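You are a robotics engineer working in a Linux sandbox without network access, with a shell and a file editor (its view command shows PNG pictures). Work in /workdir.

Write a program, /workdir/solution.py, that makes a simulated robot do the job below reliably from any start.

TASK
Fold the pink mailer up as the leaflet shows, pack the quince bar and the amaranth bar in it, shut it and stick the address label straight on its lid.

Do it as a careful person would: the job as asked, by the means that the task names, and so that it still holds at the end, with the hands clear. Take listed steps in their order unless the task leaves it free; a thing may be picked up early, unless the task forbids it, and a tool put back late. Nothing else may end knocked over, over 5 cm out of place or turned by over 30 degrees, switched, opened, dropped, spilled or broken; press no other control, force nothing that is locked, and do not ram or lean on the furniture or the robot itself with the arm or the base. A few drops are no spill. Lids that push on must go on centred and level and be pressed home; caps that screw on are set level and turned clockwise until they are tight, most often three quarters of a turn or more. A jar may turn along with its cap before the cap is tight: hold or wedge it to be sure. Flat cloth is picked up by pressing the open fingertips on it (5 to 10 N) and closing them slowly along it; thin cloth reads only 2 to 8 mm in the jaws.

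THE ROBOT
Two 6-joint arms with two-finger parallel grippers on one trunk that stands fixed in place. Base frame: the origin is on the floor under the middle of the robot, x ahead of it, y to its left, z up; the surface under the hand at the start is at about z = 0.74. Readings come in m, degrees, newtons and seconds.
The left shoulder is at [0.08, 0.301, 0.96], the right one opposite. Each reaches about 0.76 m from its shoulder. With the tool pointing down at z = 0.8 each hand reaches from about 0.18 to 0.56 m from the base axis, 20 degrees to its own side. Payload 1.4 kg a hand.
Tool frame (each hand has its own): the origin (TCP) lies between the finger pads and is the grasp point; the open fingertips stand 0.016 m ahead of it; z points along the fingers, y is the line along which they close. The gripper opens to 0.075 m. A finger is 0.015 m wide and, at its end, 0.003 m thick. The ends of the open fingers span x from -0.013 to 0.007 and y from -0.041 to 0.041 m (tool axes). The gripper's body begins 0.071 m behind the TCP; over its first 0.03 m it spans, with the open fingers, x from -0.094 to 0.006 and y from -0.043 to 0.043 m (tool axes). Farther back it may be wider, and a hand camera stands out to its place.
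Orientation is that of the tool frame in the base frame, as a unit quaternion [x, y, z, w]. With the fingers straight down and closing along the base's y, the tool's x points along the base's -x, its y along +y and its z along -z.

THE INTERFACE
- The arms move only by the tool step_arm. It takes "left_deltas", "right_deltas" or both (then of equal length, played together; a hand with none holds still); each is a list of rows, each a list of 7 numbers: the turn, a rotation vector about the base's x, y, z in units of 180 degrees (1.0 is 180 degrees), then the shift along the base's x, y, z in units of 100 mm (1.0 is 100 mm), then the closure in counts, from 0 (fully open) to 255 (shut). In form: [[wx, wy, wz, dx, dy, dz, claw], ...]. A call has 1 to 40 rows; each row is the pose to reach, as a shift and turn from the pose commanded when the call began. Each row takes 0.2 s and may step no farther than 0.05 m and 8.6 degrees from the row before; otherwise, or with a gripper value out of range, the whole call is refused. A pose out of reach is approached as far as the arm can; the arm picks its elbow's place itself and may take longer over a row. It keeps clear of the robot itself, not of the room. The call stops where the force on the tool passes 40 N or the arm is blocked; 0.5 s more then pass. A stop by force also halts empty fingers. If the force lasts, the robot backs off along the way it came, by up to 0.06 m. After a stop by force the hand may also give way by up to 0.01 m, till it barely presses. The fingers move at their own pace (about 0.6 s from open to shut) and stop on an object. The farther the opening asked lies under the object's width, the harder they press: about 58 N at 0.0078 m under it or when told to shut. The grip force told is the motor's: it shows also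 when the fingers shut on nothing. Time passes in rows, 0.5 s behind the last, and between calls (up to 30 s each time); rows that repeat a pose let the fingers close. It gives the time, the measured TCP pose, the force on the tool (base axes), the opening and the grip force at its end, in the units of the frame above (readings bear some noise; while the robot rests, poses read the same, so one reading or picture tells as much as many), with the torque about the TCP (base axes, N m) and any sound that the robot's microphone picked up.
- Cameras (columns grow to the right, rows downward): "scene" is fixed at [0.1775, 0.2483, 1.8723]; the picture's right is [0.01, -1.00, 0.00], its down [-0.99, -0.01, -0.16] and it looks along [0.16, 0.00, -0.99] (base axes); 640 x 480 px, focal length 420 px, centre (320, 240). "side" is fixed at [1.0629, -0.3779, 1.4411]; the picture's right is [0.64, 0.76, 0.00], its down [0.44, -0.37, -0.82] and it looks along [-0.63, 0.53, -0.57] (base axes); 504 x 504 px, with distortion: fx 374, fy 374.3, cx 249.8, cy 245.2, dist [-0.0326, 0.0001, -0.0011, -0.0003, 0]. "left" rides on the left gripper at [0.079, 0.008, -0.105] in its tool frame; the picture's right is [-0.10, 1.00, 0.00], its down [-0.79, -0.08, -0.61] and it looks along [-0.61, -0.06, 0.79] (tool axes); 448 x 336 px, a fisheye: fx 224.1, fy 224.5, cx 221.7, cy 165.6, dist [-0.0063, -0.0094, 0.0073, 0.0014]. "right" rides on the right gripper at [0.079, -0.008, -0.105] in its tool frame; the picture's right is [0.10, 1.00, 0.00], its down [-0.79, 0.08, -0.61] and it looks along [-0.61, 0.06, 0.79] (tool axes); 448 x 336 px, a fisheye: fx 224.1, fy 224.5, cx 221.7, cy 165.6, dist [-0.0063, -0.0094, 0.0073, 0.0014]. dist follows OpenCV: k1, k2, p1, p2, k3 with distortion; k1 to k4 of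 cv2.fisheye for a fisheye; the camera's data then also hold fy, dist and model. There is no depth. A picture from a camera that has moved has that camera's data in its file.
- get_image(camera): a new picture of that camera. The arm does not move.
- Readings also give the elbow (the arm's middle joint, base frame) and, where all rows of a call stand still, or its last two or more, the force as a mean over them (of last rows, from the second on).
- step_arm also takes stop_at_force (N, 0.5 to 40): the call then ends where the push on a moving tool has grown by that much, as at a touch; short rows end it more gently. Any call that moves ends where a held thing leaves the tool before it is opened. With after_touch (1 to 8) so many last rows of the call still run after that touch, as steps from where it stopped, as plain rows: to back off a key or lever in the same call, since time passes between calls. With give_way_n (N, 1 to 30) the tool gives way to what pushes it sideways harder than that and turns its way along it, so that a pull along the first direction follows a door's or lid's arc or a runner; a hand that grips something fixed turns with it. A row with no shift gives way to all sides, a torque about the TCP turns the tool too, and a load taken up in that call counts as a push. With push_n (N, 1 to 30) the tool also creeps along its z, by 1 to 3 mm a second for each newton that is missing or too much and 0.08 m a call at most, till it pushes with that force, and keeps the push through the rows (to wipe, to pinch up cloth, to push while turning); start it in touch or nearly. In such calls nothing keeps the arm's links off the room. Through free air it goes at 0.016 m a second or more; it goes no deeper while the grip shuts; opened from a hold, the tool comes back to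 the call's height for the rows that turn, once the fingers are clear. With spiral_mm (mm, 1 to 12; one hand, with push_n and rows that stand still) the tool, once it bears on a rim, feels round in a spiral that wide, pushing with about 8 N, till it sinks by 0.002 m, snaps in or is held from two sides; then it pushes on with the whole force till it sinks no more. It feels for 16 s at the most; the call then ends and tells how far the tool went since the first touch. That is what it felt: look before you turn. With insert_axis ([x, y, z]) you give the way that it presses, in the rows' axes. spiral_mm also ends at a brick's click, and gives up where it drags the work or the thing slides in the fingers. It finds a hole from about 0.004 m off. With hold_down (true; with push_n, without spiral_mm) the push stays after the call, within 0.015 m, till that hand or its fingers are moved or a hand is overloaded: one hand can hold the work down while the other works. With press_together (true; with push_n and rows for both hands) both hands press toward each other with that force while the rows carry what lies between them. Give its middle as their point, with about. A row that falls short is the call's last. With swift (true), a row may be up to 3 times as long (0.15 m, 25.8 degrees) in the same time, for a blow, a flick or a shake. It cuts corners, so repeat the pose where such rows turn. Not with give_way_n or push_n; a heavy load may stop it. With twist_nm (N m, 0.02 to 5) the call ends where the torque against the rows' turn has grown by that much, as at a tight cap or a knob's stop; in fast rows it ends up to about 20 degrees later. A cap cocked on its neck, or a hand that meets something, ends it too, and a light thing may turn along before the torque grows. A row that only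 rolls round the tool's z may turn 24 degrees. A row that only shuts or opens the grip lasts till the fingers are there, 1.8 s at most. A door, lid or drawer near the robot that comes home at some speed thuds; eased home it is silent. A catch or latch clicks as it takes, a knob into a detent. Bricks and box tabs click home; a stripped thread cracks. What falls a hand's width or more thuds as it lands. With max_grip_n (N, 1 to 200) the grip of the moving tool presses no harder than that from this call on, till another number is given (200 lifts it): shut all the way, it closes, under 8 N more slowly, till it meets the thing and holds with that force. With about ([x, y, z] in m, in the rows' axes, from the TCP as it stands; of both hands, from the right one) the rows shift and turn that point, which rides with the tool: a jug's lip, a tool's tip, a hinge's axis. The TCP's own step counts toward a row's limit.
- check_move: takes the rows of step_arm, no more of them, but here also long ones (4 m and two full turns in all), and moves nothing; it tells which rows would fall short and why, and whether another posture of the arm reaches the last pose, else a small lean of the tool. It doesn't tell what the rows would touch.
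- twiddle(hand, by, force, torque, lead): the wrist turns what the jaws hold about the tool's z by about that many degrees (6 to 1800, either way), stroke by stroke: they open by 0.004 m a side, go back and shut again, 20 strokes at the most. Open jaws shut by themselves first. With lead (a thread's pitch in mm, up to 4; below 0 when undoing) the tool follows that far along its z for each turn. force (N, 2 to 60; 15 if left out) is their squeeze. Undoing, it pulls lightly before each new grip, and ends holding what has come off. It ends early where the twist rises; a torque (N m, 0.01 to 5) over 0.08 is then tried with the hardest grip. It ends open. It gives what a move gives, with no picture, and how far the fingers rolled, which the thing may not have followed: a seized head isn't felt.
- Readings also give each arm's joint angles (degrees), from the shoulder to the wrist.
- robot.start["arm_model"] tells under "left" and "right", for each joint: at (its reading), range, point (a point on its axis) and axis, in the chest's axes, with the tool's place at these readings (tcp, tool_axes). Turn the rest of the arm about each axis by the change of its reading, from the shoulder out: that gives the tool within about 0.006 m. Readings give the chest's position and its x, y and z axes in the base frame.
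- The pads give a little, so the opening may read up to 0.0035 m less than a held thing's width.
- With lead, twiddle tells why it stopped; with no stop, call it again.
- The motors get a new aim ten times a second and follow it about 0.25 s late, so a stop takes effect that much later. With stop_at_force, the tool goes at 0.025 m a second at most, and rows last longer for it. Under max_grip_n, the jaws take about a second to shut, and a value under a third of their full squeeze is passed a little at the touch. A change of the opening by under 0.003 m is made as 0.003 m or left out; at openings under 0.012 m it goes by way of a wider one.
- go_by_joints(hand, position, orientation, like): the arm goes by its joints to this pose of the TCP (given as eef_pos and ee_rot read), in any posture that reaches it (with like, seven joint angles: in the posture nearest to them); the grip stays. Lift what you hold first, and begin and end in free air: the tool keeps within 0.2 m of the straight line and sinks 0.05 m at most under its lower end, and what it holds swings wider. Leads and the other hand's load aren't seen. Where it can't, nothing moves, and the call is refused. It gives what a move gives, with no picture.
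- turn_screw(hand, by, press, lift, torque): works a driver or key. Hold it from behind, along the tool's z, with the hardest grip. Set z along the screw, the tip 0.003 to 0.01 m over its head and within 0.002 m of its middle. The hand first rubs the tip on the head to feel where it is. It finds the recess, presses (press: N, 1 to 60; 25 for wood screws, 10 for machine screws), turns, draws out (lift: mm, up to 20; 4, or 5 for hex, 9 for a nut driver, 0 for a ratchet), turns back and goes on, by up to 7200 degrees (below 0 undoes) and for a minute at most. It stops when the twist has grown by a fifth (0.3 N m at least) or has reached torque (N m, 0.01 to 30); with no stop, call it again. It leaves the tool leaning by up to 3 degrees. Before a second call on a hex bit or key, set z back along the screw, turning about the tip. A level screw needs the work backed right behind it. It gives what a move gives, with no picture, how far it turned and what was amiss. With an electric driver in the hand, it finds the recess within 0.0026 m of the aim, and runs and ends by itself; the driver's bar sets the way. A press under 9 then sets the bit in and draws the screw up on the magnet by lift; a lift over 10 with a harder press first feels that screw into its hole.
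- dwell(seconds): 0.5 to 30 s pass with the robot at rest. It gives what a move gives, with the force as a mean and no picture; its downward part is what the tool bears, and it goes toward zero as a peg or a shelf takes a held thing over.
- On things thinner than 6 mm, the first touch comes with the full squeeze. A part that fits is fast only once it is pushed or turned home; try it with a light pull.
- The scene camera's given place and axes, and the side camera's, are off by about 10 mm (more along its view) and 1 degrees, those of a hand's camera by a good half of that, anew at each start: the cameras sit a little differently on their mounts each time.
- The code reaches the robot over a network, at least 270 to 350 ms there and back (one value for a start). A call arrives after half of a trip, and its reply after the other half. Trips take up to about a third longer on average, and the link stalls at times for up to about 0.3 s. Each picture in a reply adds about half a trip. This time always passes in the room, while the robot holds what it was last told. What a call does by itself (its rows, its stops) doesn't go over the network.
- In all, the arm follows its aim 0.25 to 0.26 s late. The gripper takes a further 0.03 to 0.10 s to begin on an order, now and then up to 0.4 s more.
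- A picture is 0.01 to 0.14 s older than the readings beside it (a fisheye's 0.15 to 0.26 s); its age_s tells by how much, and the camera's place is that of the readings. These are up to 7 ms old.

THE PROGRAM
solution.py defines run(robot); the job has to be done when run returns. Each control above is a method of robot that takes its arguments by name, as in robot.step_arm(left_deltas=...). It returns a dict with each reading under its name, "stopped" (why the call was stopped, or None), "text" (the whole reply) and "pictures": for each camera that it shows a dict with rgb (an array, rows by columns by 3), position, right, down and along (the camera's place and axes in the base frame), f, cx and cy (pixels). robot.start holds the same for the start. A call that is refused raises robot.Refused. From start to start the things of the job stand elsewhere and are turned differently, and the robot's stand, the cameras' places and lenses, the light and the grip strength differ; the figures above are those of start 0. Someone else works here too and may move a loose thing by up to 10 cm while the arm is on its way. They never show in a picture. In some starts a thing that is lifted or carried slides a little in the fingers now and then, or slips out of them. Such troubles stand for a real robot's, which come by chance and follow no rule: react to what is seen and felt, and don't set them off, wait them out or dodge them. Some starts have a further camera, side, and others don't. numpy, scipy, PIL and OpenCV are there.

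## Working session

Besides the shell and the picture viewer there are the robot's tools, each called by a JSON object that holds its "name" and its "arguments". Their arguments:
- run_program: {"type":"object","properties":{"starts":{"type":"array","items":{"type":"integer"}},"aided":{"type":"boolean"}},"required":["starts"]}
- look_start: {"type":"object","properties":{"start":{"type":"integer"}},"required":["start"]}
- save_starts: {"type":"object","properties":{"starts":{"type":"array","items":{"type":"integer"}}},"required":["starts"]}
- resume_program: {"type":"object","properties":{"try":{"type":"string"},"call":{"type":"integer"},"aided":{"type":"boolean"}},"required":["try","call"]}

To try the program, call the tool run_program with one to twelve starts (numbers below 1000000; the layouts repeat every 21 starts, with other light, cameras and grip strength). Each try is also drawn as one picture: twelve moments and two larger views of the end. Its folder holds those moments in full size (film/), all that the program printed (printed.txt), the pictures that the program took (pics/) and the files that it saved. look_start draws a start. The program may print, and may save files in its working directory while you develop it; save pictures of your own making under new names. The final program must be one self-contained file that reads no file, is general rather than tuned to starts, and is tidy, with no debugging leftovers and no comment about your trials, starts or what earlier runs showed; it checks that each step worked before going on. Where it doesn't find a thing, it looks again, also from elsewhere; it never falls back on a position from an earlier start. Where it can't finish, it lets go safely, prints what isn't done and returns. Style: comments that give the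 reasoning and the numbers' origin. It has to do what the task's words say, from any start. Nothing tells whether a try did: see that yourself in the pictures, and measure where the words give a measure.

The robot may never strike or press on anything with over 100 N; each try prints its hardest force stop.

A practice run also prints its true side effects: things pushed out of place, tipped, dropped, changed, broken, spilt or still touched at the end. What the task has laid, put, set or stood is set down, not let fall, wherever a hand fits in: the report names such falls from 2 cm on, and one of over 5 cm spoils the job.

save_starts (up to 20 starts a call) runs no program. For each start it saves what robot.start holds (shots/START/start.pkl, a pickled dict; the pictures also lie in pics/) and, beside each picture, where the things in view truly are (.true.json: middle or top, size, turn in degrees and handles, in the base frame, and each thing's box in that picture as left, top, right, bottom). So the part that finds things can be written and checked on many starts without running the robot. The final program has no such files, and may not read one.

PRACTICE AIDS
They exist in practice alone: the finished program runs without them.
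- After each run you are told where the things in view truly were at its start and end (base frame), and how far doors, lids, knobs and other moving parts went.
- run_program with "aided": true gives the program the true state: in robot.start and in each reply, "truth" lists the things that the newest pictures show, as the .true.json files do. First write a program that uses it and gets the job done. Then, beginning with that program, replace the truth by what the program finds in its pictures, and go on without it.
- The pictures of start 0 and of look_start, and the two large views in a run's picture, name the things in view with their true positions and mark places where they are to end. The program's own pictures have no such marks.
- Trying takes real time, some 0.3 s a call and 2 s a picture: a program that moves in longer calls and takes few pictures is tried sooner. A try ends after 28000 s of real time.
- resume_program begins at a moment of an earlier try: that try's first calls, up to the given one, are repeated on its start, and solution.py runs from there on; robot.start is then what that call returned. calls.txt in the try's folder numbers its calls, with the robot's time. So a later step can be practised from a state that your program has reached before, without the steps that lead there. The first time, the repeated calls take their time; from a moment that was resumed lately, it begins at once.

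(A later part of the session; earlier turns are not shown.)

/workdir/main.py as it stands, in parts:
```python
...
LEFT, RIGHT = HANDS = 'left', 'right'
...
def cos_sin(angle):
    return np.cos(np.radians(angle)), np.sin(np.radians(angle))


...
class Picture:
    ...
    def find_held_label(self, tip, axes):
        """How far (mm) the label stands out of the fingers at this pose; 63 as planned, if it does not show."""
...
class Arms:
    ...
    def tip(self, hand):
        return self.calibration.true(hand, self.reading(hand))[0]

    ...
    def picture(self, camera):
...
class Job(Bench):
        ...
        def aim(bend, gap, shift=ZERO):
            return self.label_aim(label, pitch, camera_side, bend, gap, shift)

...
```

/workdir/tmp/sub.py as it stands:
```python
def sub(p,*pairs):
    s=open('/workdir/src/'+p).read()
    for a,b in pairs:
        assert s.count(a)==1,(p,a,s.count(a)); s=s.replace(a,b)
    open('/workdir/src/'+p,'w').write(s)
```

```bash
cd /workdir; cat src/g_finish.py
```

```text
    # ------------------------------------------------------------------------------------- packing

    def pack(self, name):
        """Lays a bar along the box, in its middle: the wings and the tuck flap need the room around."""
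        floor = CARD + sum(BARS[other][0] for other in self.packed)
        self.look({'lid': (0,)})
        bar = self.find_bar(name)
        x, y, _ = self.on_box(np.array([bar.x, bar.y, TABLE]))
        if abs(x) < 65 and abs(y) < 45:     # it is in already
            return self.packed.append(name)
        if not self.lies_aside(bar, 0.3):   # it has slipped from the fingers, or was moved
            self.carry(OUT_OF_THE_WAY)
            self.set_aside(name)
        self.carry(FOR_PACKING)
        self.take_bar(name, self.set_aside(name, 0.3), True)
        way = self.round_lid() + [self.to(-40, -15, 110), self.to(0, -6, 90), self.to(0, -3, floor + 26)]
        # The bar is kept low for as long as may be, so that it has not far to fall.
        self.go(LEFT, self.shifted(LEFT, 0.032 * Z), speed=0.06)
        self.go(LEFT, self.to(-160, 140, 38, way[0].axes), *way, speed=0.12)
        self.go(LEFT, self.to(0, -3, floor + 6), speed=0.02)
        # At 54 mm the fingers are just off the bar, and still clear of the walls.
        self.go(LEFT, Aim(gap=54), STILL, *way[:-3:-1], STILL, speed=0.15, max_grip_n=200)
        seen = self.picture(LEFT).find_bar(name, self.at(0, 0), 0.05, floor)
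        self.go(LEFT, *way[-3::-1], speed=0.18)
        self.park()
        if seen.score < 0.3:
            raise Trouble(f'the {name} is not in the mailer')
        self.packed.append(name)

    # -------------------------------------------------------------------------- leaflet 6 and 7: lid

    def turn_in_wing(self, hand):
        """Folds a wing over, with the second finger behind the lid, while the other hand holds the box."""
        side, other = SIGN[hand], OTHER[hand]
        # The fingers widen at 43 degrees: leaning back by that much, they do not bend a folded wing out again.
        holding, axes = self.straddling(side, 0, 43), self.tilted(180, 60, 0, side)
        grip = self.to(-85 * side, -22, 55, holding)
        above = [self.to(-100 * side, -36, 125, holding, 40), self.to(-85 * side, -26, 84)]
        lid_back = lid_outside(np.clip(self.box['lid'], -5, 15), 50)[0][0]

        def against_wing(angle, force=0):
            radius, (c, s) = np.interp(angle, (110, 150), (44, 50)), cos_sin(angle)
            x, y = 77 + radius * c + 2 * s, lid_back - 2 - radius * s + 3 * c
            gap = max(lid_back - 0.5 - y, 0)        # the rear finger stays at the lid's back
            return self.to(side * x, y + gap / 2, 120, axes, gap, self.along(-side * s, -c) * force)

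        self.move({other: self.swing(other, above[0]) + above[1:],
                   hand: self.swing(hand, self.to(185 * side, 20, 135, axes, 0))}, speed=0.2)
        self.pinch(other, grip, 8.6, -5 * Z)
        self.go(hand, self.to(175 * side, 72, 125), self.to(121 * side, 72, 120), speed=0.15)
        # Until the wing lies between the jaws, the wrist bears the push, and gives by some 20 mm.
        for angles, force in ((span(0, 60, 10), 6), (span(70, 110, 10), 3), (span(118, 154), 0)):
            self.go(hand, *(against_wing(angle, force) for angle in angles), speed=0.04)
        self.wait(7)
        self.go(hand, *map(against_wing, span(154, 70, 12)), self.to(185 * side, 20, 135), speed=0.08)
        self.go(other, RELAX, Aim(gap=40), STILL, *above[::-1],
                self.to(-200 * side, -35, 155, self.straddling(side, 0, 12)), speed=0.12)
        self.park()

    def fold_wing(self, hand):
        wing = f'{hand} wing'
        for _ in range(4):
            self.look({'lid': (0, 12)})
            self.carry(FOR_LID)
            # From the front, a wing that is short of square stands out against the table.
            self.look_closely(hand, self.to(70 * SIGN[hand], -40, 190, self.tilted(90, 22, 270), OPEN),
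                              {wing: (0, 40, 70, 90)})
            if self.box[wing] > 80:
                self.box[wing] = 90
                return
            self.turn_in_wing(hand)
        raise Trouble(f'the {wing} does not stay folded')

    def across(self, y, z, roll, force=0, gap=0):
        """The left fingertips at (y, z) on the lid's way, leaning `roll` degrees off it, pushing to the back."""
        axes = rotation(self.along(roll, 0)) @ self.tilted(0, 30, 180)
        return self.to(28, y, z, axes, gap, self.along(0, force))

    def over_lid(self, aim):
        """The left hand's way in to an aim: from its own side, over the lid and its flap."""
        _, y, z = self.on_box(aim.tip)
        return [self.to(-150, y, z + 30, aim.axes, aim.gap), self.to(0, y, z + 30), aim]

    def crease_lid(self, lid, tuck):
        """A push on the tuck flap shuts the lid, and then bends the flap down over the front wall."""
        def on_tuck(lid, tuck, roll, off=4.5):
            return self.across(*lid_outside(lid, 44, tuck, off)[0], roll)

        self.box['tuck'] = 28
        way = self.over_lid(on_tuck(lid, tuck, 0, 30))
        self.go(LEFT, *self.swing(LEFT, way[0]), *way[1:], speed=0.18)
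        self.go(LEFT, *(on_tuck(angle, tuck, 0) for angle in span(lid, 70)), on_tuck(84, tuck + 5, 15),
                on_tuck(90, 25, 30), speed=0.07)
        # The flap meets the wall at about 50 degrees.
        self.go(LEFT, on_tuck(90, 44, 35)._replace(push=self.along(0, 3, -3)), STILL, speed=0.04)
        self.wait(5)
        self.go(LEFT, on_tuck(90, 25, 30), on_tuck(70, 25, 15), on_tuck(45, 25, 0, 15), self.to(-150, -80, 205), speed=0.1)

    def crease_tuck(self, lid, tuck):
        """Pushes the flap's edge toward the lid's hinge: folded to 130 degrees, it comes to rest at 77."""
        def on_edge(lid, tuck, force=0, beyond=0):
            # The edge lies 15 mm up the finger's tapering back, which the roll keeps square to the push.
            roll = np.interp(tuck, (30, 135), (8, 28))
            c, s = cos_sin(roll)
            y, z = lid_outside(lid, 61, tuck, 0)[0]
            return self.across(y + 15 * s - 10 * c + beyond, z - 15 * c - 10 * s, roll, force)

        way = self.over_lid(on_edge(lid, tuck, 0, -20))
        self.go(LEFT, *self.swing(LEFT, way[0]), *way[1:], speed=0.18)
        # A level start meets the edge at the right height, even if the hand is 10 mm short of it.
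        self.go(LEFT, on_edge(lid, tuck, 3, 12), speed=0.03)
        for fold in span(tuck + 35, 132, 20):
            self.go(LEFT, on_edge(35, fold, 4), speed=0.03)
        self.wait(7)
        self.go(LEFT, on_edge(38, 105), on_edge(40, 75, 0, -15), speed=0.06)
        self.go(LEFT, self.shifted(LEFT, 0.06 * Z), self.to(-150, -80, 205), speed=0.15)

    def tuck_in(self, lid, tuck):
        """Pinched over its crease to 108 degrees or more, the flap's edge comes down inside the box."""
        def fingers_at(front, rear, force=0):
            y, z = rear - front
            return self.across(*(front + rear) / 2, np.degrees(np.arctan2(z, y)), force, np.hypot(y, z))

        def on_both(lid, tuck, force, off=1.5, radius=42):
            # The rear finger leaves the lid 7 mm of room to rise, so that the edge passes over the front wall.
            return fingers_at(lid_outside(lid, radius, tuck, off)[0],
                              lid_outside(lid, 99.5 - radius, off=off + 7)[0], force)

        near = on_both(lid, tuck, 0, 17.5, 26)
        way = self.over_lid(near._replace(tip=near.tip - 0.045 * near.axes[:, 2]))
        self.go(LEFT, *self.swing(LEFT, way[0]), *way[1:], speed=0.18)
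        self.go(LEFT, near, on_both(lid, tuck, 0, 5.5, 38), speed=0.06)
        for step in ((lid - 2, tuck + 18, 3), (38, 127, 4), (50, 127, 3), (63, 122, 2)):
            self.go(LEFT, on_both(*step), speed=0.03)
        self.go(LEFT, fingers_at(np.array([-62, 77]), lid_outside(64, 60, off=1.5)[0]),
                fingers_at(np.array([-72, 62]), lid_outside(80, 60, off=1.5)[0]), speed=0.03)
        self.go(LEFT, self.shifted(LEFT, 0.07 * Z), speed=0.05)

    def press_lid(self):
        """Only the flap's friction keeps the lid shut, so its crease is given time to set."""
        self.go(LEFT, *self.swing(LEFT, self.to(0, -28, 140, self.tilted(0, 15, 180), 0)), speed=0.15)
        self.go(LEFT, self.to(0, -30, 95), self.to(0, -30, LID_TOP), speed=0.025, stop_at_force=30)
        self.go(LEFT, Aim(push=-14 * Z), STILL)
        self.wait(12)
        self.go(LEFT, self.to(0, -30, 82, push=ZERO), speed=0.02)
        self.go(LEFT, self.to(0, -30, 140), self.to(-110, -30, 170))

    def shut_lid(self):
        """Creases the lid and its tuck flap and steers the flap in, each as far as a look shows it is needed."""
        def guesses():
            return {'lid': (0, 20, 38, 55, 76)} | ({'tuck': (0, 25, 55, 88)} if 'tuck' in self.box else {})

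        self.look(guesses())
        pushed = False
        for _ in range(8):
            # From above, a lid that has sprung up looks much like a shut one; from the side it does not.
            view = self.raised(RIGHT, self.to(190, 10, 130, self.tilted(180, 30, 270), 0), ZERO)
            self.go(RIGHT, *self.swing(RIGHT, view), STILL, speed=0.18)
            side_view = self.picture(RIGHT)
            self.look(guesses(), self.from_above(), side_view)
            lid, tuck = self.box['lid'], self.box.get('tuck', 0)
            # A shut lid hides behind the far wall and reads 87 degrees; one that is ajar reads 81 at the most.
            if lid > 68 and fit_mailer([side_view], {**self.box, 'lid': 76, 'tuck': 92}, (*PLACE, 'lid'))['lid'] > 84:
                self.box.update(lid=90, tuck=90)
                return self.park()
            if pushed and lid < 28:         # the lid has not yielded: a wing catches on the top of its wall
                self.park()
                for hand in HANDS:
                    self.turn_in_wing(hand)
                pushed = False
                continue
            pushed = True
            # The right hand holds the box down by its right wall's top, leaning out of the wing's way.
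            self.go(RIGHT, self.to(130, -20, 115, self.straddling(1, 32, 25)), self.to(100, 0, 80),
                    self.to(83.5, 0, 80), speed=0.12)
            self.go(RIGHT, self.to(83, 0, 73), Aim(push=-17 * Z), speed=0.02)
            if lid > 68:
                self.press_lid()
            elif lid < 28 or tuck < 16:
                self.crease_lid(lid, tuck)
            elif tuck < 62:
                self.crease_tuck(lid, tuck)
            else:
                self.tuck_in(lid, tuck)
                self.press_lid()
            self.go(RIGHT, RELAX, self.to(130, 0, 115))
            self.park(LEFT)
        raise Trouble('the lid does not stay shut')

    # ------------------------------------------------------------------------------ leaflet 8: label

    @staticmethod
    def label_aim(label, pitch, camera_side, bend, gap, shift=ZERO):
        """The lower finger 17 mm under the label's free end, with that end bent up by `bend` degrees.

        The end stands out 24 mm over the feeder, and bends just behind its edge: at a third of the label.
        """
        into = toward(label.yaw)
        axes = lean(label.yaw, 90 - pitch, label.yaw + 90 * camera_side)
        upward = into * cos_sin(pitch)[1] + Z * cos_sin(pitch)[0]
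        end = -13.3 * into + 26.7 * (Z * cos_sin(bend)[1] - into * cos_sin(bend)[0])
        tip = end + 17 * axes[:, 2] + gap / 2 * upward + shift
        return Aim(np.array([label.x, label.y, FEEDER_TOP]) + tip / 1000, axes, gap)

    @staticmethod
    def label_gap(pitch):
        """With the lower fingertip 14 mm under the feeder's top, the upper one passes 18 mm over it."""
        return min(32 / cos_sin(pitch)[0], OPEN)

    def label_grip(self, label):
        """The flattest pitch of the fingers that the arm allows, and the side for the camera.

        Over 75 degrees, the upper finger would land on the feeder. The camera is better on the right,
        where the box need not be turned for it.
        """
        behind = -22 * toward(label.yaw)
        for pitch, side in sorted(itertools.product(range(40, 76, 5), (-1, 1)), key=lambda grip: grip[0] + 7 * grip[1]):
            aims = [self.label_aim(label, pitch, side, 0, self.label_gap(pitch), behind + up * Z) for up in (-4, 30, 70)]
            aims.append(self.label_aim(label, pitch, side, pitch, 0, -8 * toward(label.yaw)))
            if all(self.reachable(RIGHT, *aim[:2], 5) for aim in aims):
                return pitch, side
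        raise Trouble('the label lies out of reach')

    def turn_box(self):
        """Turns the shut box some 25 degrees to the left, with a push at the front wall's right end."""
        axes = self.tilted(120, 25, 300)
        self.go(RIGHT, *self.swing(RIGHT, self.to(75, -80, 110, axes, 0)), self.to(75, -72, 25), speed=0.2)
        self.go(RIGHT, self.to(77, -50, 25), self.to(86, -8, 25), self.to(95, -30, 25), self.to(110, -50, 110), speed=0.05)
        self.park()
        self.box['yaw'] += 22
        self.look()

    def peel_label(self, label):
        """Takes the label by its free end."""
        for _ in range(4):
            pitch, camera_side = self.label_grip(label)
            # Off to the side, the camera sees the whole label past the fingers.
            view = self.label_aim(label, pitch, camera_side, 0, 52, 55 * Z - 22 * toward(label.yaw))
            aside = view._replace(tip=view.tip - 0.035 * view.axes[:, 0])
            self.go(RIGHT, *self.swing(RIGHT, aside if self.reachable(RIGHT, *aside[:2], 2) else view), STILL, speed=0.2)
            seen = self.picture(RIGHT).find_label(label, 0.13, 30)
            if seen.score < 0.6:
                raise Trouble('the label is no longer where it was')
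            settled = np.hypot(seen.x - label.x, seen.y - label.y) < 0.015 and abs(wrap(seen.yaw - label.yaw)) < 5
            label = seen
            if settled:
                break

        def aim(bend, gap, shift=ZERO):
            return self.label_aim(label, pitch, camera_side, bend, gap, shift)

        wide, behind, under = self.label_gap(pitch), -22 * toward(label.yaw), (17 * cos_sin(pitch)[1] - 14) * Z
        self.go(RIGHT, aim(0, wide, behind + 45 * Z), aim(0, wide, behind + under), speed=0.12)
        self.go(RIGHT, aim(0, wide, under), STILL, speed=0.04)
        # The pad bends the end up till it lies along the fingers, which would else squeeze it out like a pip.
        # It stays put while the upper finger closes: slowly, as arm and gripper lag by different times.
        self.held_label = camera_side
        with suppress(Trouble):             # the glue has the finger by now, so a stop is no reason to let go
            self.go(RIGHT, *(aim(bend, wide) for bend in span(10, pitch)), STILL, STILL, aim(pitch, 0), speed=0.015)
        self.go(RIGHT, aim(pitch, 0), STILL, STILL, speed=0.03)
        back = -0.03 * self.aim[RIGHT].axes[:, 2]
        self.go(RIGHT, self.shifted(RIGHT, back), self.shifted(RIGHT, 1.5 * back + 0.09 * Z), STILL, speed=0.04)
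        if self.picture(RIGHT).find_label(label, 0.02, 10).score > 0.75:
            self.held_label = None
            raise Trouble('the label has stayed on the feeder')

    def press_label(self, y):
        self.go(LEFT, RELAX, self.shifted(LEFT, 0.015 * Z), self.to(17, y, LID_TOP + 15), self.to(17, y, LID_TOP + 5))
        self.go(LEFT, self.to(17, y, LID_TOP), Aim(push=-6 * Z), STILL, speed=0.02)

    def lay_label(self):
        """Lays the label across the lid, 17 mm right of its middle as the leaflet shows, and presses it on."""
        axes, far, stub = self.tilted(90, 45, 90 + 90 * self.held_label), 40, 7

        def laying(slope, up=0):
            # The far end comes down at y = far. Two thirds then sink flat; the rest stays along the fingers.
            c, s = cos_sin(slope)
            return self.to(17, far - 53.3 * c - stub, LID_TOP + max(53.3 * s + stub, 5) + up, axes, 0)

        self.move({RIGHT: self.swing(RIGHT, laying(45, 45)),
                   LEFT: self.swing(LEFT, self.to(-110, 65, 160, self.tilted(-30, 38, 150), 0))}, speed=0.15)
        self.go(RIGHT, laying(45, 14), STILL)
        # The label lies some millimetres deeper or shallower in the grip, and the hand trails its aim.
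        picture = self.picture('scene')
        picture.mind_table(self.table)
        stub = (picture.find_held_label(self.tip(RIGHT), axes) - 53.3) * cos_sin(45)[0]
        far += 0.6 * self.along(0, 1000) @ (self.aim[RIGHT].tip - self.tip(RIGHT))
        self.go(RIGHT, laying(45, 14), *map(laying, span(45, 0)), STILL, speed=0.03)
        # The left hand holds the label down while the right one draws its finger off the glue.
        self.go(LEFT, self.to(7, 32, LID_TOP + 20))
        self.press_label(24)
        self.go(RIGHT, self.shifted(RIGHT, 0.002 * Z, gap=14), STILL, self.shifted(RIGHT, self.along(0, -0.03, 0.001)),
                speed=0.03)
        self.go(RIGHT, self.to(57, -75, 130), self.to(150, -60, 150))
        for y in (0, -18, -32, 34):
            self.press_label(y)
        self.go(LEFT, RELAX, self.shifted(LEFT, 0.03 * Z), self.to(-110, 0, 170), speed=0.12)
        self.park()

    def stick_label(self):
        for _ in range(3):
            top = self.from_above()
            self.look({}, top)
            stuck = top.find_stuck_label((*self.at(17, 0)[:2], self.box['yaw'] + 90))
            if stuck.score > 0.5:
                askew = abs(wrap(stuck.yaw - self.box['yaw'] - 90))
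                if askew > 8:
                    print(f'The label sticks {askew:.0f} degrees askew.')
                return
            if self.held_label is None or self.overview().find_label(self.label, 0.15, 45).score > 0.78:
                self.find_label()
                if self.label_grip(self.label)[1] > 0 and self.box['yaw'] < -66:
                    self.turn_box()         # with its camera on the left, the wrist cannot roll far enough
                self.peel_label(self.label)
            self.lay_label()
        raise Trouble('the label is not on the lid')


def run(robot):
    job = Job(robot)
    steps = [('find the blank', job.survey), ('set the bars aside', job.clear_table),
             ('bring the blank within reach', job.bring_blank), ('start the folds', job.start_folds),
             ('raise the back wall', job.raise_back), ('raise the front wall', job.raise_front),
             ('fold the ears', job.fold_ears)]
    steps += [(f'fold the {hand} side wall', partial(job.fold_side, hand)) for hand in HANDS]
    steps += [(f'pack the {name}', partial(job.pack, name)) for name in BARS]
    steps += [(f'fold the {hand} wing', partial(job.fold_wing, hand)) for hand in (RIGHT, LEFT)]
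    steps += [('shut the lid', job.shut_lid), ('stick the label on', job.stick_label),
              ('check that the lid has stayed shut', job.shut_lid)]
    for number, (name, step) in enumerate(steps):
        if not job.attempt(name, step):
            print('Not done: ' + '; '.join(name for name, _ in steps[number:]))
            return
    print('The mailer is folded, packed, shut and labelled.')
```

```bash
cd /workdir; cat src/f_fold.py
```

```text
    # ------------------------------------------------------------------ ways of touching the mailer

    def pad(self, x, y, z, axes, push=None):
        """With the jaws 60 mm apart, the lower finger's pad at (x, y) and its end z over the table.

        The pads grip card far better than the fingers' backs do, so a pad can lift a flap by its edge.
        """
        to_pad = -np.sign(axes[2, 1]) * axes[:, 1] * 0.03
        return Aim(self.at(x, y, z) + Z * (lowest(axes, 60) + to_pad[2]) - to_pad, axes, 60, push)

    def feel_table(self, hand, aim):
        """How far (mm) over this aim the fingertips meet the table: 3 mm amiss, a pad would miss the card's edge."""
        self.go(hand, aim, Aim(aim.tip - 0.005 * Z, push=-3 * Z), STILL, speed=0.012)
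        level = (self.tip(hand) - aim.tip)[2] * 1000 - 0.5
        # It comes off again, or the joints' friction would keep it pressed down and make it stick.
        self.go(hand, Aim(aim.tip + (level + 7) / 1000 * Z, push=ZERO), STILL, speed=0.05)
        return level

    def straddling(self, side, outward, back=30):
        """Tool axes with the jaws across a side wall, leaning back from the lid and out from the box."""
        return rotation(self.along(0, side) * outward) @ self.tilted(90, back, 270)

    def pin(self, hand, x, y, z=3):
        """Holds the mailer down with the shut fingertips: it is so light that it would slide or tip."""
        self.go(hand, self.to(x, y, z), Aim(push=-17 * Z), speed=0.03)

    def against_wall(self, wall, x, radius, angles, force=4, axes=None, off=4.5):
        """Waypoints on the outside of the front or back wall as it turns through these angles."""
        out = 1 if wall == 'back' else -1
        return [self.to(x, out * (51.5 + radius * c + off * s), 1.5 + radius * s - off * c, axes,
                        push=self.along(0, -out * s, c) * force) for c, s in map(cos_sin, angles)]

    def overfold(self, hand, wall, x, radius):
        """Presses a wall on to about 150 degrees, where its ears meet the side flaps, and lets it set."""
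        for angle, force in ((150, 8), (152, 12), (152, 16)):
            self.go(hand, *self.against_wall(wall, x, radius, [angle], force), speed=0.04)
            _, y, z = self.on_box(self.tip(hand))
            out = (y if wall == 'back' else -y) - 51.5
            if np.degrees(np.arctan2(z - 1.5, out) + np.arcsin(4.5 / np.hypot(out, z - 1.5))) > 151:
                break
        self.wait(7)

    def round_lid(self):
        """The left hand's way from its side to the open box, over the wing if the lid stands between."""
        axes = self.tilted(0, 12, 180)
        way = [self.to(-150, 110, 200, axes), self.to(-140, -25, 195, axes)]
        return way if self.box['yaw'] > -65 else [self.to(-170, -30, 170, axes)]

    def pinch(self, hand, aim, thickness, push=ZERO):
        """Comes down over a wall with the jaws open and shuts them on it."""
        self.go(hand, aim, SHUT, STILL, Aim(push=push), speed=0.08)
        if abs(self.width(hand) - thickness) > 0.35 * thickness + 0.8:
            raise Trouble('the jaws have not closed on the wall')

    def carry(self, station):
        """Takes the open mailer by its front wall to a station, with a new grip where the wrist runs out."""
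        station = self.on_table(station)
        for _ in range(5):
            if not self.off_station(station):
                return
            start = self.place()
            places = np.linspace(start, (*station[:2], start[2] + wrap(station[2] - start[2])), 16)
            options = []
            # The right hand has the first choice, as the standing lid is not in its way.
            for hand, tilt, camera in itertools.product((RIGHT, LEFT), (10, -10, 25, -25, 40), (0, 180)):
                # Leaning back by 3 degrees keeps the wrist off the tuck flap.
                held = (np.array([0.02 * SIGN[hand], -0.0515, 0.048]),
                        rotation(3 * X) @ lean(90 + 90 * SIGN[hand], tilt, camera))
                way = list(itertools.takewhile(lambda pose: self.reachable(hand, *pose) and self.reachable(
                    hand, pose[0] + 0.07 * Z, pose[1], 4), (compose(standing(*place), held) for place in places)))
                options.append((len(way) / (1 if hand == RIGHT else 3), hand, way))
            _, hand, way = max(options, key=lambda option: option[0])
            if len(way) < 2:
                raise Trouble('the front wall is out of reach')
            (tip, axes), (last_tip, last_axes) = way[0], way[-1]
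            entry = [Aim(tip + self.along(0.03 * SIGN[hand], -0.04, 0.06), axes, 44)]
            if hand == LEFT:
                entry = self.round_lid() + entry
            self.go(hand, *self.swing(hand, entry[0]), *entry[1:], Aim(tip - 0.035 * axes[:, 2]), speed=0.18)
            self.pinch(hand, Aim(tip), 2.5)
            self.go(hand, *(Aim(tip + 0.005 * Z, axes) for tip, axes in way), Aim(last_tip), speed=0.08)
            self.box.update(zip(PLACE, places[len(way) - 1]))
            self.go(hand, Aim(gap=36), STILL, Aim(last_tip - 0.035 * last_axes[:, 2]),
                    Aim(last_tip + self.along(0.03 * SIGN[hand], -0.04, 0.06)),
                    *self.round_lid()[::-1] if hand == LEFT else [], speed=0.12)
            self.park()
            self.look()
        raise Trouble('the mailer does not come to its station')

    # ----------------------------------------------------------------- leaflet 2: front and back wall

    def start_folds(self):
        """Gets the front and the back wall off the table, so that a finger fits under them.

        Pushed end on by a pad, base and front wall rise as one strut about the back crease. With a
        finger under the raised front wall, pressing the base down again then breaks the front crease.
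        """
        for force in (11, 14, 9, 12):       # the edge may slip off the pad; each try pushes differently
            self.look({'base': (0, 17), 'front': (0, 22), 'back': (0, 17)})
            if self.box['front'] > 13 and self.box['back'] > 10:
                return
            pinning, pushing, inward = self.tilted(-75, 25, 180), self.tilted(90, 10, 180), self.along(0, 1)
            rest = CARD + lowest(pinning) * 1000
            self.move({LEFT: self.swing(LEFT, self.to(-25, 75, 100, pinning, 0)) + [self.to(-25, 75, rest + 8)],
                       RIGHT: self.swing(RIGHT, self.pad(-30, -130, 90, pushing)) + [self.pad(-30, -130, 6, pushing)]},
                      speed=0.2)
            level = self.feel_table(RIGHT, self.pad(-30, -130, 0, pushing))
            self.move({LEFT: [self.to(-25, 75, rest - 1), Aim(push=-17 * Z)],
                       RIGHT: [self.pad(-30, -130, level, pushing, -9 * Z)]}, speed=0.012)
            # The front edge is 170 mm from the back crease; the pad is aimed 3 mm into it.
            self.move({LEFT: [Aim(push=-17 * Z - 6 * inward)],
                       RIGHT: [self.pad(-30, -115.5, level, pushing, 3 * inward - 9 * Z),
                               Aim(push=force * inward - 9 * Z), Aim(push=force * inward - 2 * Z), STILL]}, speed=0.03)
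            # On the way up, the hand leans about the pad's normal to stay within the wrist's range.
            self.go(RIGHT, *(self.pad(-30, 51.5 - 167 * c, level + 167 * s, rotation(-18 * s * inward) @ pushing,
                                      force * (inward * c - Z * s))
                             for c, s in map(cos_sin, (1, *range(4, 53, 4)))), speed=0.12)
            self.wait(2)
            self.move({LEFT: [Aim(push=-17 * Z)], RIGHT: [RELAX, self.shifted(RIGHT, -0.035 * inward)]}, speed=0.08)
            self.go(RIGHT, self.to(30, -132, 70), self.to(30, -130, 18, self.tilted(86, 40, 180), 0),
                    self.to(30, -88, 18))
            self.go(LEFT, RELAX, self.shifted(LEFT, 0.08 * Z), self.to(45, 12, 85, self.tilted(-70, 25, 180)))
            self.pin(LEFT, 45, 12)
            self.go(RIGHT, *self.against_wall('front', 30, 50, span(25, 48)), speed=0.08)
            self.go(RIGHT, *self.against_wall('front', 30, 50, span(48, 20), 0), self.to(30, -128, 20),
                    self.to(30, -135, 110), speed=0.12)
            self.go(LEFT, RELAX, self.to(30, 30, 110), self.to(10, 150, 160), speed=0.15)
            self.park()
        raise Trouble('the walls do not come off the table')

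    def raise_back(self):
        """Works a finger under the lid's far end and in toward the back crease, and folds that over."""
        for _ in range(3):
            self.look({'base': (0, 17), 'front': (22,), 'back': (17, 45, 80)})
            if self.box['back'] > 62:
                return
            self.move({RIGHT: self.swing(RIGHT, self.to(-40, -110, 135, self.tilted(80, 47, 170), 0))
                       + [self.to(-40, -62, 95), self.to(-40, -36, 14)],
                       LEFT: self.swing(LEFT, self.to(0, 320, 140, self.tilted(-55, 62, 205), 0))
                       + [self.to(0, 300, 28, self.tilted(-68, 66, 195))]}, speed=0.18)
            self.pin(RIGHT, -40, -32, 5)
            self.go(LEFT, self.to(0, 250, 28), *(
                self.against_wall('back', 0, radius, [angle], 200 / radius)[0]
                for angle, radius in ((20, 205), (28, 195), (40, 160), (52, 135), (58, 95), (64, 52))))
            # The hand rears up as the lid comes over, to keep its body off the card.
            steeper = self.tilted(-76, 55, 192)
            self.go(LEFT, *self.against_wall('back', 0, 52, span(68, 85)),
                    *self.against_wall('back', 0, 52, [92], axes=steeper),
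                    *self.against_wall('back', 0, 52, [100, *span(108, 135)], axes=self.tilted(-85, 42, 190)),
                    speed=0.08)
            self.overfold(LEFT, 'back', 0, 52)
            self.go(LEFT, *self.against_wall('back', 0, 52, span(135, 100), 0),
                    *self.against_wall('back', 0, 52, [80], 0, steeper), self.to(10, 130, 45), self.to(10, 160, 80))
            self.move({LEFT: [self.to(-20, 230, 150)],
                       RIGHT: [RELAX, self.to(-40, -45, 50), self.to(-20, -130, 120)]}, speed=0.15)
            self.park()
        raise Trouble('the back wall does not stand')

    def raise_front(self):
        for _ in range(3):
            self.look({'front': (22, 50, 80), 'back': (80,)})
            if self.box['front'] > 62:
                return
            # The left hand comes over the standing lid to hold the base next to the back wall.
            over = [self.to(-80, 140, 255, self.tilted(-35, 30, 160), 0), self.to(-45, 5, 255),
                    self.to(-28, 0, 130, self.tilted(-40, 6, 180))]
            self.move({LEFT: self.swing(LEFT, over[0]) + over[1:] + [self.to(-28, 22, 14)],
                       RIGHT: self.swing(RIGHT, self.to(40, -130, 100, self.tilted(88, 41, 175), 0))
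                       + [self.to(40, -127, 14)]}, speed=0.16)
            self.pin(LEFT, -28, 24)
            self.go(RIGHT, self.to(35, -100, 14), *self.against_wall('front', 35, 48, span(25, 133)), speed=0.08)
            self.overfold(RIGHT, 'front', 35, 48)
            self.go(RIGHT, *self.against_wall('front', 35, 48, span(133, 70), 0), self.to(35, -110, 50),
                    self.to(35, -130, 120))
            self.go(LEFT, RELAX, self.to(-28, 10, 100), over[2], over[1]._replace(axes=over[0].axes), over[0],
                    speed=0.15)
            self.park()
        raise Trouble('the front wall does not stand')

    # -------------------------------------------------------------------------------- leaflet 3: ears

    def turn_in_ears(self, hand):
        """Folds this hand's two ears over and lets them set, while the other hand pins the base."""
        side, other = SIGN[hand], OTHER[hand]

        def against_ear(wall, angle, off=4.5, force=3):
            # Past 100 degrees, the ear's push leans its wall out again, to about 63 degrees.
            lean_out = self.box[wall] + (63 - self.box[wall]) * np.clip(angle / 40 - 2.5, 0, 1)
            ear = f'{hand} {wall} ear'
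            origin, axes = panel_poses({**self.box, ear: angle, wall: lean_out})[ear]
            azimuth = 180 - 30 * np.clip(angle / 110, 0, 1)
            return Aim(origin + axes @ (side * 121, 72 if wall == 'back' else -72, -off) / 1000,
                       self.tilted(azimuth, 48, azimuth + 90, side), push=axes[:, 2] * force)

        def backed(aim, distance):
            return Aim(aim.tip - distance * aim.axes[:, 2], aim.axes)

        self.move({other: self.swing(other, self.to(-55 * side, -50, 130, self.straddling(-side, 8, 20), 0))
                   + [self.to(-38 * side, -14, 14)],
                   hand: self.swing(hand, self.to(170 * side, -92, 100, self.tilted(180, 48, 270, side), 0))},
                  speed=0.2)
        self.pin(other, -36 * side, -12)
        for wall, farthest in (('front', 140), ('back', 154)):
            start, end = against_ear(wall, 0, 30, 0), against_ear(wall, 60, 10, 0)
            if wall == 'back':
                self.go(hand, self.to(190 * side, -20, 60), self.to(180 * side, 92, 60, start.axes), speed=0.15)
            self.go(hand, backed(start, 0.04), start, speed=0.15)
            self.go(hand, *(against_ear(wall, angle) for angle in span(0, farthest, 12)), speed=0.08)
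            self.wait(5)
            self.go(hand, *(against_ear(wall, angle, force=0) for angle in span(farthest, 80, 15)),
                    Aim(end.tip), Aim(backed(end, 0.05).tip))
            self.box.update({f'{hand} {wall} ear': 88, wall: 68})

    def square_back(self, hand):
        """Sets the back wall upright again: leaning over 8 degrees, its ear blocks the side wall."""
        side = SIGN[hand]
        high, flat = self.tilted(180, 48, 270, side), self.tilted(180, 60, 270, side)
        # The finger comes in low, under the wing.
        self.go(hand, self.to(185 * side, 40, 75, high, 0), self.to(165 * side, 84, 40, flat),
                self.to(130 * side, 84, 26), self.to(78 * side, 84, 25), speed=0.15)
        self.go(hand, *self.against_wall('back', 78 * side, 28, (65, 80, 94)), speed=0.05)
        self.go(hand, self.to(78 * side, 72, 25, push=ZERO), self.to(130 * side, 76, 26), self.to(165 * side, 84, 40),
                self.to(185 * side, 40, 85, high), speed=0.15)
        self.box['back'] = 86

    def square_front(self, hand):
        side = SIGN[hand]
        self.go(hand, self.to(185 * side, -20, 75), self.to(150 * side, -85, 60, self.tilted(176, 48, 268, side)),
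                self.to(80 * side, -85, 38), speed=0.15)
        self.go(hand, *self.against_wall('front', 80 * side, 40, (70, 80, 94), 3, off=10), speed=0.05)
        self.go(hand, *self.against_wall('front', 80 * side, 40, [70], 0, off=10), self.to(80 * side, -85, 38),
                self.to(170 * side, -85, 75), speed=0.15)
        self.box['front'] = 86

    def fold_ears(self):
        self.look({'front': (78,), 'back': (78,)})
        self.carry(FOR_SIDES)
        self.turn_in_ears(RIGHT)
        self.go(LEFT, RELAX, self.to(-55, -50, 130), speed=0.15)
        self.turn_in_ears(LEFT)
        self.square_back(LEFT)
        self.square_front(LEFT)
        self.move({LEFT: [self.to(-190, -70, 130)],
                   RIGHT: [RELAX, self.to(55, -50, 130), self.to(190, -50, 140)]}, speed=0.15)
        self.park()
        self.look()
        for hand, side in SIGN.items():
            # From over the side flap, an ear that has not turned in stands out against the table.
            ears = {f'{hand} {wall} ear': (0, 88) for wall in ('front', 'back')}
            self.look_closely(hand, self.to(100 * side, -20, 150, self.tilted(170, 10, 0, side), 0), ears)
            if min(self.box[ear] for ear in ears) < 25:
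                raise Trouble(f'a {hand} ear has not stayed folded')
            self.box.update(dict.fromkeys(ears, 88))

    # ------------------------------------------------------------------- leaflet 4 and 5: side walls

    def lift_side_flap(self, hand):
        """Breaks the flap's creases with a pad on its edge, so that its end stays off the table."""
        side, other = SIGN[hand], OTHER[hand]
        axes, level = self.straddling(side, 6, 15), 0

        def edge(x, z, inward=0, down=0):
            return self.pad(side * x, -30, level + z, axes, self.along(-side * inward, 0, -down))

        # Pushed end on with 6 N, the 68 mm inner wall rises about the double crease at x = 160.
        holding = self.aim[other].push
        flat = {**self.box, f'{hand} outer': 0, f'{hand} top': 0, f'{hand} inner': 0}
        arc = ((3, 6), (10, 6), (17, 5), (25, 4), (35, 4), (45, 3), (55, 3), (64, 3))
        self.go(hand, *self.swing(hand, edge(240, 90)), edge(240, 6), speed=0.2)
        level = self.feel_table(hand, edge(240, 0))
        for more, down in ((0, 5), (3, 5), (2, 8), (5, 3)):     # the pad may stick short of the edge, or ride over it
            self.go(hand, edge(240, 6), edge(240, 0), edge(240, 0, 0, down), speed=0.02)
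            self.move({hand: [edge(228, 0, 3, down), edge(228, 0, 6 + more, down), edge(228, 0, 6 + more, 2), STILL],
                       other: [Aim(push=holding + self.along(3 * side, 0))]}, speed=0.03)
            self.go(hand, *(edge(160 + 68 * c, 68 * s, (force + more * c ** 4) * c, force * s)
                            for angle, force in arc for c, s in [cos_sin(angle)]), speed=0.05)
            self.wait(4)
            picture = self.picture(hand)
            picture.mind_table(self.table)
            self.move({hand: [edge(238, 55)], other: [Aim(push=holding)]})
            if picture.misfit({**flat, f'{hand} top': 35, f'{hand} inner': 17}) < picture.misfit(flat):
                break
        else:
            raise Trouble(f'the {hand} side flap does not come off the table')
        # The pad then gets under the raised end and pushes on, which breaks the crease at the base too.
        self.go(hand, edge(240, 5), speed=0.15)
        self.go(hand, *(edge(x, z, 2) for x, z in (
            (222, 5), (212, 13), (200, 29), (188, 48), (160, 72), (130, 90), (95, 100))), speed=0.06)
        self.wait(3)
        self.go(hand, edge(140, 90), edge(215, 80), edge(225, 125), speed=0.12)

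    def roll_side(self, hand, standing_push=0):
        """The outer finger stands the wall up, and the inner one rolls the inner wall over the ears.

        A flap that is curled already needs a push to stand, or its inner wall comes down on the ears.
        """
        side = SIGN[hand]

        def inner_finger(x, z, outward, gap, inward=0, down=0):
            c, s = cos_sin(outward)
            return self.to(side * (x + gap / 2 * c), -14, z - gap / 2 * s, self.straddling(side, outward), gap,
                           self.along(-side * inward, 0, -down))

        def on_inner_wall(angle, radius, outward, gap):
            c, s = cos_sin(angle)           # over the horizontal, about the wall's top at (86, 69)
            return inner_finger(86 - radius * c + 3 * s, 69 + radius * s + 3 * c, outward, gap,
                                4 * s + standing_push * (angle > -20), 4 * c)

        self.go(hand, inner_finger(228, 120, 36, 0), inner_finger(220, 54, 36, 0), inner_finger(185, 48, 48, 0),
                speed=0.12)
        self.go(hand, *(inner_finger(*step, 1) for step in (
            (165, 52, 48, 0), (150, 64, 48, 15), (132, 76, 48, 35), (110, 82, 50, 50), (85, 84, 50, 50))), speed=0.06)
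        self.go(hand, inner_finger(62, 84, 50, 52, 3 + standing_push, 1), on_inner_wall(20, 42, 45, 68), speed=0.06)
        for steps in (((0, 42, 32, 58), (-15, 42, 24, 52), (-30, 42, 15, 46)), ((-45, 42, 8, 38), (-58, 44, 0, 32))):
            self.go(hand, *(on_inner_wall(*step) for step in steps), speed=0.06)

    def seat_side(self, hand):
        """Squeezes the double wall flat and drags its tab down into the slot, where it clicks."""
        side = SIGN[hand]
        self.go(hand, self.to(77 * side, -8, 30, self.straddling(side, 0), 34, ZERO), speed=0.05)
        for grip in (12, 18, 15):
            self.heard = ''
            # A tab that is not yet over its slot stands firm and stops the arm; the wall may also slip.
            with suppress(Trouble):
                # A hard squeeze low down takes the tab over the floor; three plies of card read 8.5 mm.
                self.go(hand, self.to(77 * side, -8, 16), self.to(84 * side, -8, 17, gap=0), STILL, STILL,
                        speed=0.03, max_grip_n=200)
                if not 6 < self.width(hand) < 12:
                    break
                self.go(hand, Aim(gap=22), STILL, self.to(83 * side, -8, 28), speed=0.03)
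                self.go(hand, self.to(84 * side, -8, 28, gap=0), STILL, STILL, STILL, max_grip_n=grip)
                self.go(hand, self.to(84 * side, -8, 20, push=-12 * Z), STILL, speed=0.008, stop_at_force=30)
            if 'click' in self.heard:
                self.seated.append(hand)
            self.go(hand, self.to(84 * side, -8, 22, gap=24, push=ZERO), speed=0.05, max_grip_n=200)
            if hand in self.seated:
                break
        self.go(hand, Aim(gap=28, push=ZERO), self.to(85 * side, -40, 90), max_grip_n=200)
        if hand not in self.seated:
            raise Trouble(f'the tab of the {hand} wall has not clicked home')

    def fold_side(self, hand):
        side, other = SIGN[hand], OTHER[hand]
        folds = {f'{hand} outer': (0, 30, 55, 90), f'{hand} top': (0, 40, 85), f'{hand} inner': (0, 50, 95)}
        self.look(folds | {'back': (82,)})
        outer, *others = (self.box[fold] for fold in folds)
        self.carry(FOR_SIDES)
        # A fingertip on the base would not withstand the side pushes; a pinch of the front wall does.
        self.go(other, *self.swing(other, self.to(-60 * side, -62, 125, self.tilted(0, 46, 180, side), 44)),
                self.to(-38 * side, -54, 85), speed=0.2)
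        self.pinch(other, self.to(-38 * side, -52, 50), 2.5, -12 * Z)
        if outer > 75 or hand in self.seated:       # the wall stands only if it is rolled in
            self.go(hand, *self.swing(hand, self.to(85 * side, -25, 115, self.straddling(side, 0), 44)),
                    self.to(80 * side, -14, 85), speed=0.15)
        elif outer < 15 or outer + sum(others) < 40:
            self.lift_side_flap(hand)
            self.roll_side(hand)
        else:                                       # it has sprung out again
            self.go(hand, *self.swing(hand, self.to(190 * side, -30, 115, self.straddling(side, 30), 0)), speed=0.2)
            self.square_back(hand)
            self.go(hand, self.to(215 * side, 0, 115), speed=0.12)
            self.roll_side(hand, 5)
        if hand not in self.seated:
            self.seat_side(hand)
        self.box.update(dict.fromkeys((*folds, f'{hand} front ear', f'{hand} back ear'), 90), front=89, back=89)
        # The tab clicks 8 degrees short of square; a press on the wall's top takes it all the way down.
        self.go(hand, self.to(84 * side, -6, 84, gap=0), STILL)
        self.go(hand, self.to(83 * side, -4, 72), Aim(push=-13 * Z), STILL, RELAX, self.to(85 * side, -10, 92),
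                speed=0.03)
        self.go(hand, self.to(130 * side, -40, 130), self.to(190 * side, -35, 140, self.straddling(side, 15, 15)),
                speed=0.15)
        self.go(other, RELAX, Aim(gap=36), STILL, self.to(-38 * side, -54, 85), self.to(-90 * side, -62, 125),
                self.to(-180 * side, -50, 140, self.tilted(0, 20, 180, side)), speed=0.15)
        self.park()
```

```bash
cd /workdir; cat runs/122_start33/dev.log | head -50; cat wrapper.py; cat sm.sh; cat mk.sh; grep -n "find_held_label" -A28 src/c_vision.py | head -60
```

```text
== fold the right side wall (call 278)
279 801s from_above:924<look scene box=(385,106,-88) quince=(400,469,750,0) amaranth=(522,469,749,0) label=(323,-260,815,-90) LT=94 LFE=90 LO=90 LI=85
   look {'x': 391, 'y': 107, 'yaw': -89, 'back': 88, 'RO': -3, 'RT': 16, 'RI': -11} true (385, 106, -88) {'RO': None, 'RT': None, 'RI': None, 'back': None}
280 810s fold_side:1583 L[-39,-56,83]w44f4 front=89 LBE=89 lid=-1 back=88 RFE=89 tuck=1
281 814s pinch:1285<fold_side L[-40,-54,47]w3f14 box=(383,106,-89) RBE=90
282 820s lift_side_flap:1503<fold_side R[213,-30,8]w60f2 
283 822s feel_table:1247<lift_side_flap R[214,-32,1]w60f22 
284 823s feel_table:1250<lift_side_flap R[213,-32,4]w60f2 
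   level right -4.3
285 825s lift_side_flap:1506<fold_side R[214,-32,1]w60f23 
286 827s lift_side_flap:1507<fold_side L[-38,-54,47]w3f16 R[209,-33,1]w61f16 
287 830s lift_side_flap:1509<fold_side R[164,-34,57]w60f4 
288 835s lift_side_flap:1511<fold_side 
289 835s lift_side_flap:1512<fold_side right 
290 837s lift_side_flap:1514<fold_side L[-38,-54,47]w3f18 R[211,-32,51]w60f3 
   misfit 0.161
   misfit 0.05
291 842s lift_side_flap:1506<fold_side R[214,-32,1]w60f23 
292 844s lift_side_flap:1507<fold_side L[-38,-54,47]w3f14 R[208,-33,1]w61f19 
293 847s lift_side_flap:1509<fold_side R[174,-33,56]w60f5 RI=18 RT=32
294 852s lift_side_flap:1511<fold_side 
295 852s lift_side_flap:1512<fold_side right 
296 854s lift_side_flap:1514<fold_side L[-38,-54,47]w3f12 R[212,-33,51]w60f3 RI=6 RT=15
   misfit 0.049
   misfit 0.16
297 855s lift_side_flap:1520<fold_side R[213,-33,3]w60f3 RI=3 RT=8
298 860s lift_side_flap:1521<fold_side R[65,-32,99]w60f5 RI=17 RT=67 RO=53
299 864s lift_side_flap:1523<fold_side 
300 866s lift_side_flap:1524<fold_side R[200,-31,122]w60f3 RI=8 RT=37
301 869s roll_side:1543<fold_side R[189,-15,45]w0f3 RO=26
302 872s roll_side:1545<fold_side R[101,-16,65]w50f4 RI=11 RT=56 RO=78
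303 874s roll_side:1547<fold_side R[77,-19,53]w68f2 RI=14 RT=69 RO=90
304 876s roll_side:1549<fold_side R[79,-20,37]w46f4 RI=36 RT=100
305 878s roll_side:1549<fold_side R[83,-19,28]w32f5 RI=62
306 879s seat_side:1554<fold_side R[76,-10,28]w35f2 box=(383,104,-89) RI=55
307 882s seat_side:1560<fold_side R[86,-8,14]w8f5 RI=110 RT=70
308 884s seat_side:1564<fold_side R[86,-10,24]w22f3 
309 886s seat_side:1565<fold_side R[86,-10,24]w9f0 
310 889s seat_side:1566<fold_side R[88,-11,17]w9f27 HEARD click RI=98 RT=82
311 891s seat_side:1569<fold_side R[87,-11,17]w24f6 
312 892s seat_side:1572<fold_side R[88,-42,85]w28f2 
313 894s fold_side:1601 R[86,-7,82]w0f3 
314 899s fold_side:1602 R[89,-10,87]w0f3 RI=85 RT=94
315 901s fold_side:1604 R[192,-37,136]w0f2 
316 905s fold_side:1606 L[-181,-52,139]w36f4 
317 911s park:809<fold_side L[-444,-180,209]w36f5 R[654,-205,206]w0f1 
"""development wrapper"""
import sys, os, pickle, inspect, importlib, time, traceback
sys.path.insert(0,'/workdir')
import numpy as np, cv2
import main as M; importlib.reload(M)
import dev; importlib.reload(dev)
def run(robot): dev.run(robot)
#!/bin/sh
# sm.sh run: troubles, stops and the end state of each start
for d in /workdir/runs/$1_start*; do
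  echo "$(basename $d) $(grep -c . $d/calls.txt) calls; $(grep -h '^Not done\|^The ' $d/printed.txt | cut -c1-60 | tr '\n' ' ')"
  grep -h "TROUBLE\|STOP\|REFUSED\|REACH\|Traceback\|Error" $d/dev.log | sed "s/'//g" | cut -c1-${2:-170} | head -${3:-8}
done
#!/bin/sh
cd /workdir && cat src/[a-g]_*.py > main.py
164:    def find_held_label(self, tip, axes):
165-        """How far (mm) the label stands out of the fingers at this pose; 63 as planned, if it does not show."""
166-        normal = axes[:, 1] * np.sign(axes[2, 1])
167-        plane = tip, np.column_stack([axes[:, 2], np.cross(normal, axes[:, 2]), normal])
168-        # Its far half shows: pale, with no pale thing beyond it or beside it.
169-        pale = self.shown - 2 * self.any_of('pink', 'green', 'floor')
170-        around = [block((-40, 0), (s * 29, s * 37)) for s in (-1, 1)]
171-        layers = [(pale, [block((-40, 0), (-28, 28))]), (-pale, [block((1, 11), (-28, 28))]), (-pale, around)]
172-        found = self.match(layers, compose(plane, (0.063 * X, np.eye(3))), 0.018, span(-8, 8, 2), 0.001)
173-        return 63 + 1000 * found.x * (found.score > 0.6)
174-
175-    def cover(self, state, pose=None):
176-        """The mask of the mailer as this picture would show it, at twice the picture's size."""
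177-        mask = np.zeros(np.multiply(self.shown.shape, 2), np.uint8)
178-        for polygon in faces(state):
179-            pixels = np.clip(self.project(polygon, pose), -2000, 2000) * 2 + 0.5
180-            cv2.fillPoly(mask, [np.round(pixels * 8).astype(np.int32)], 1, shift=3)
181-        return mask
182-
183-    def misfit(self, state):
184-        """The area where picture and state disagree, as a share of the pink area that they agree on."""
185-        mask = self.cover(state)[::2, ::2]
186-        around = cv2.dilate(mask, np.ones((51, 51), np.uint8)) - mask
187-        pink = self.any_of('pink')
188-        return ((self.any_of('green', 'floor') * mask).sum() + (pink * around).sum()) / ((pink * mask).sum() + 1)
189-
190-    def outline(self, state, pose):
191-        """The points of the panels' rims that have the table behind them, with their pixels and normals."""
192-        mask = self.cover(state, pose)
```

```bash
cd /workdir/tmp && python3 - <<'E'
from sub import sub
sub('g_finish.py',("""        # The label lies some millimetres deeper or shallower in the grip, and the hand trails its aim.
""","""        # The label lies some millimetres deeper or shallower in the grip, and the hand trails its aim.
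        # A label that droops looks shorter than it is, so only two thirds of the difference are believed.
"""),("""        stub = (picture.find_held_label(self.tip(RIGHT), axes) - 53.3) * cos_sin(45)[0]
""","""        stub += (picture.find_held_label(self.tip(RIGHT), axes) - 63) * cos_sin(45)[0] * 2 / 3
"""))
E
cd /workdir; echo '{}' > cfg.json; ./mk.sh; grep -n "say\|truth\|dev\b\|open(" main.py | head; python3 -m pyflakes main.py 2>&1 | head; cp main.py solution.py; python3 -c "import solution"
```

```text
python3.13: No module named pyflakes
```

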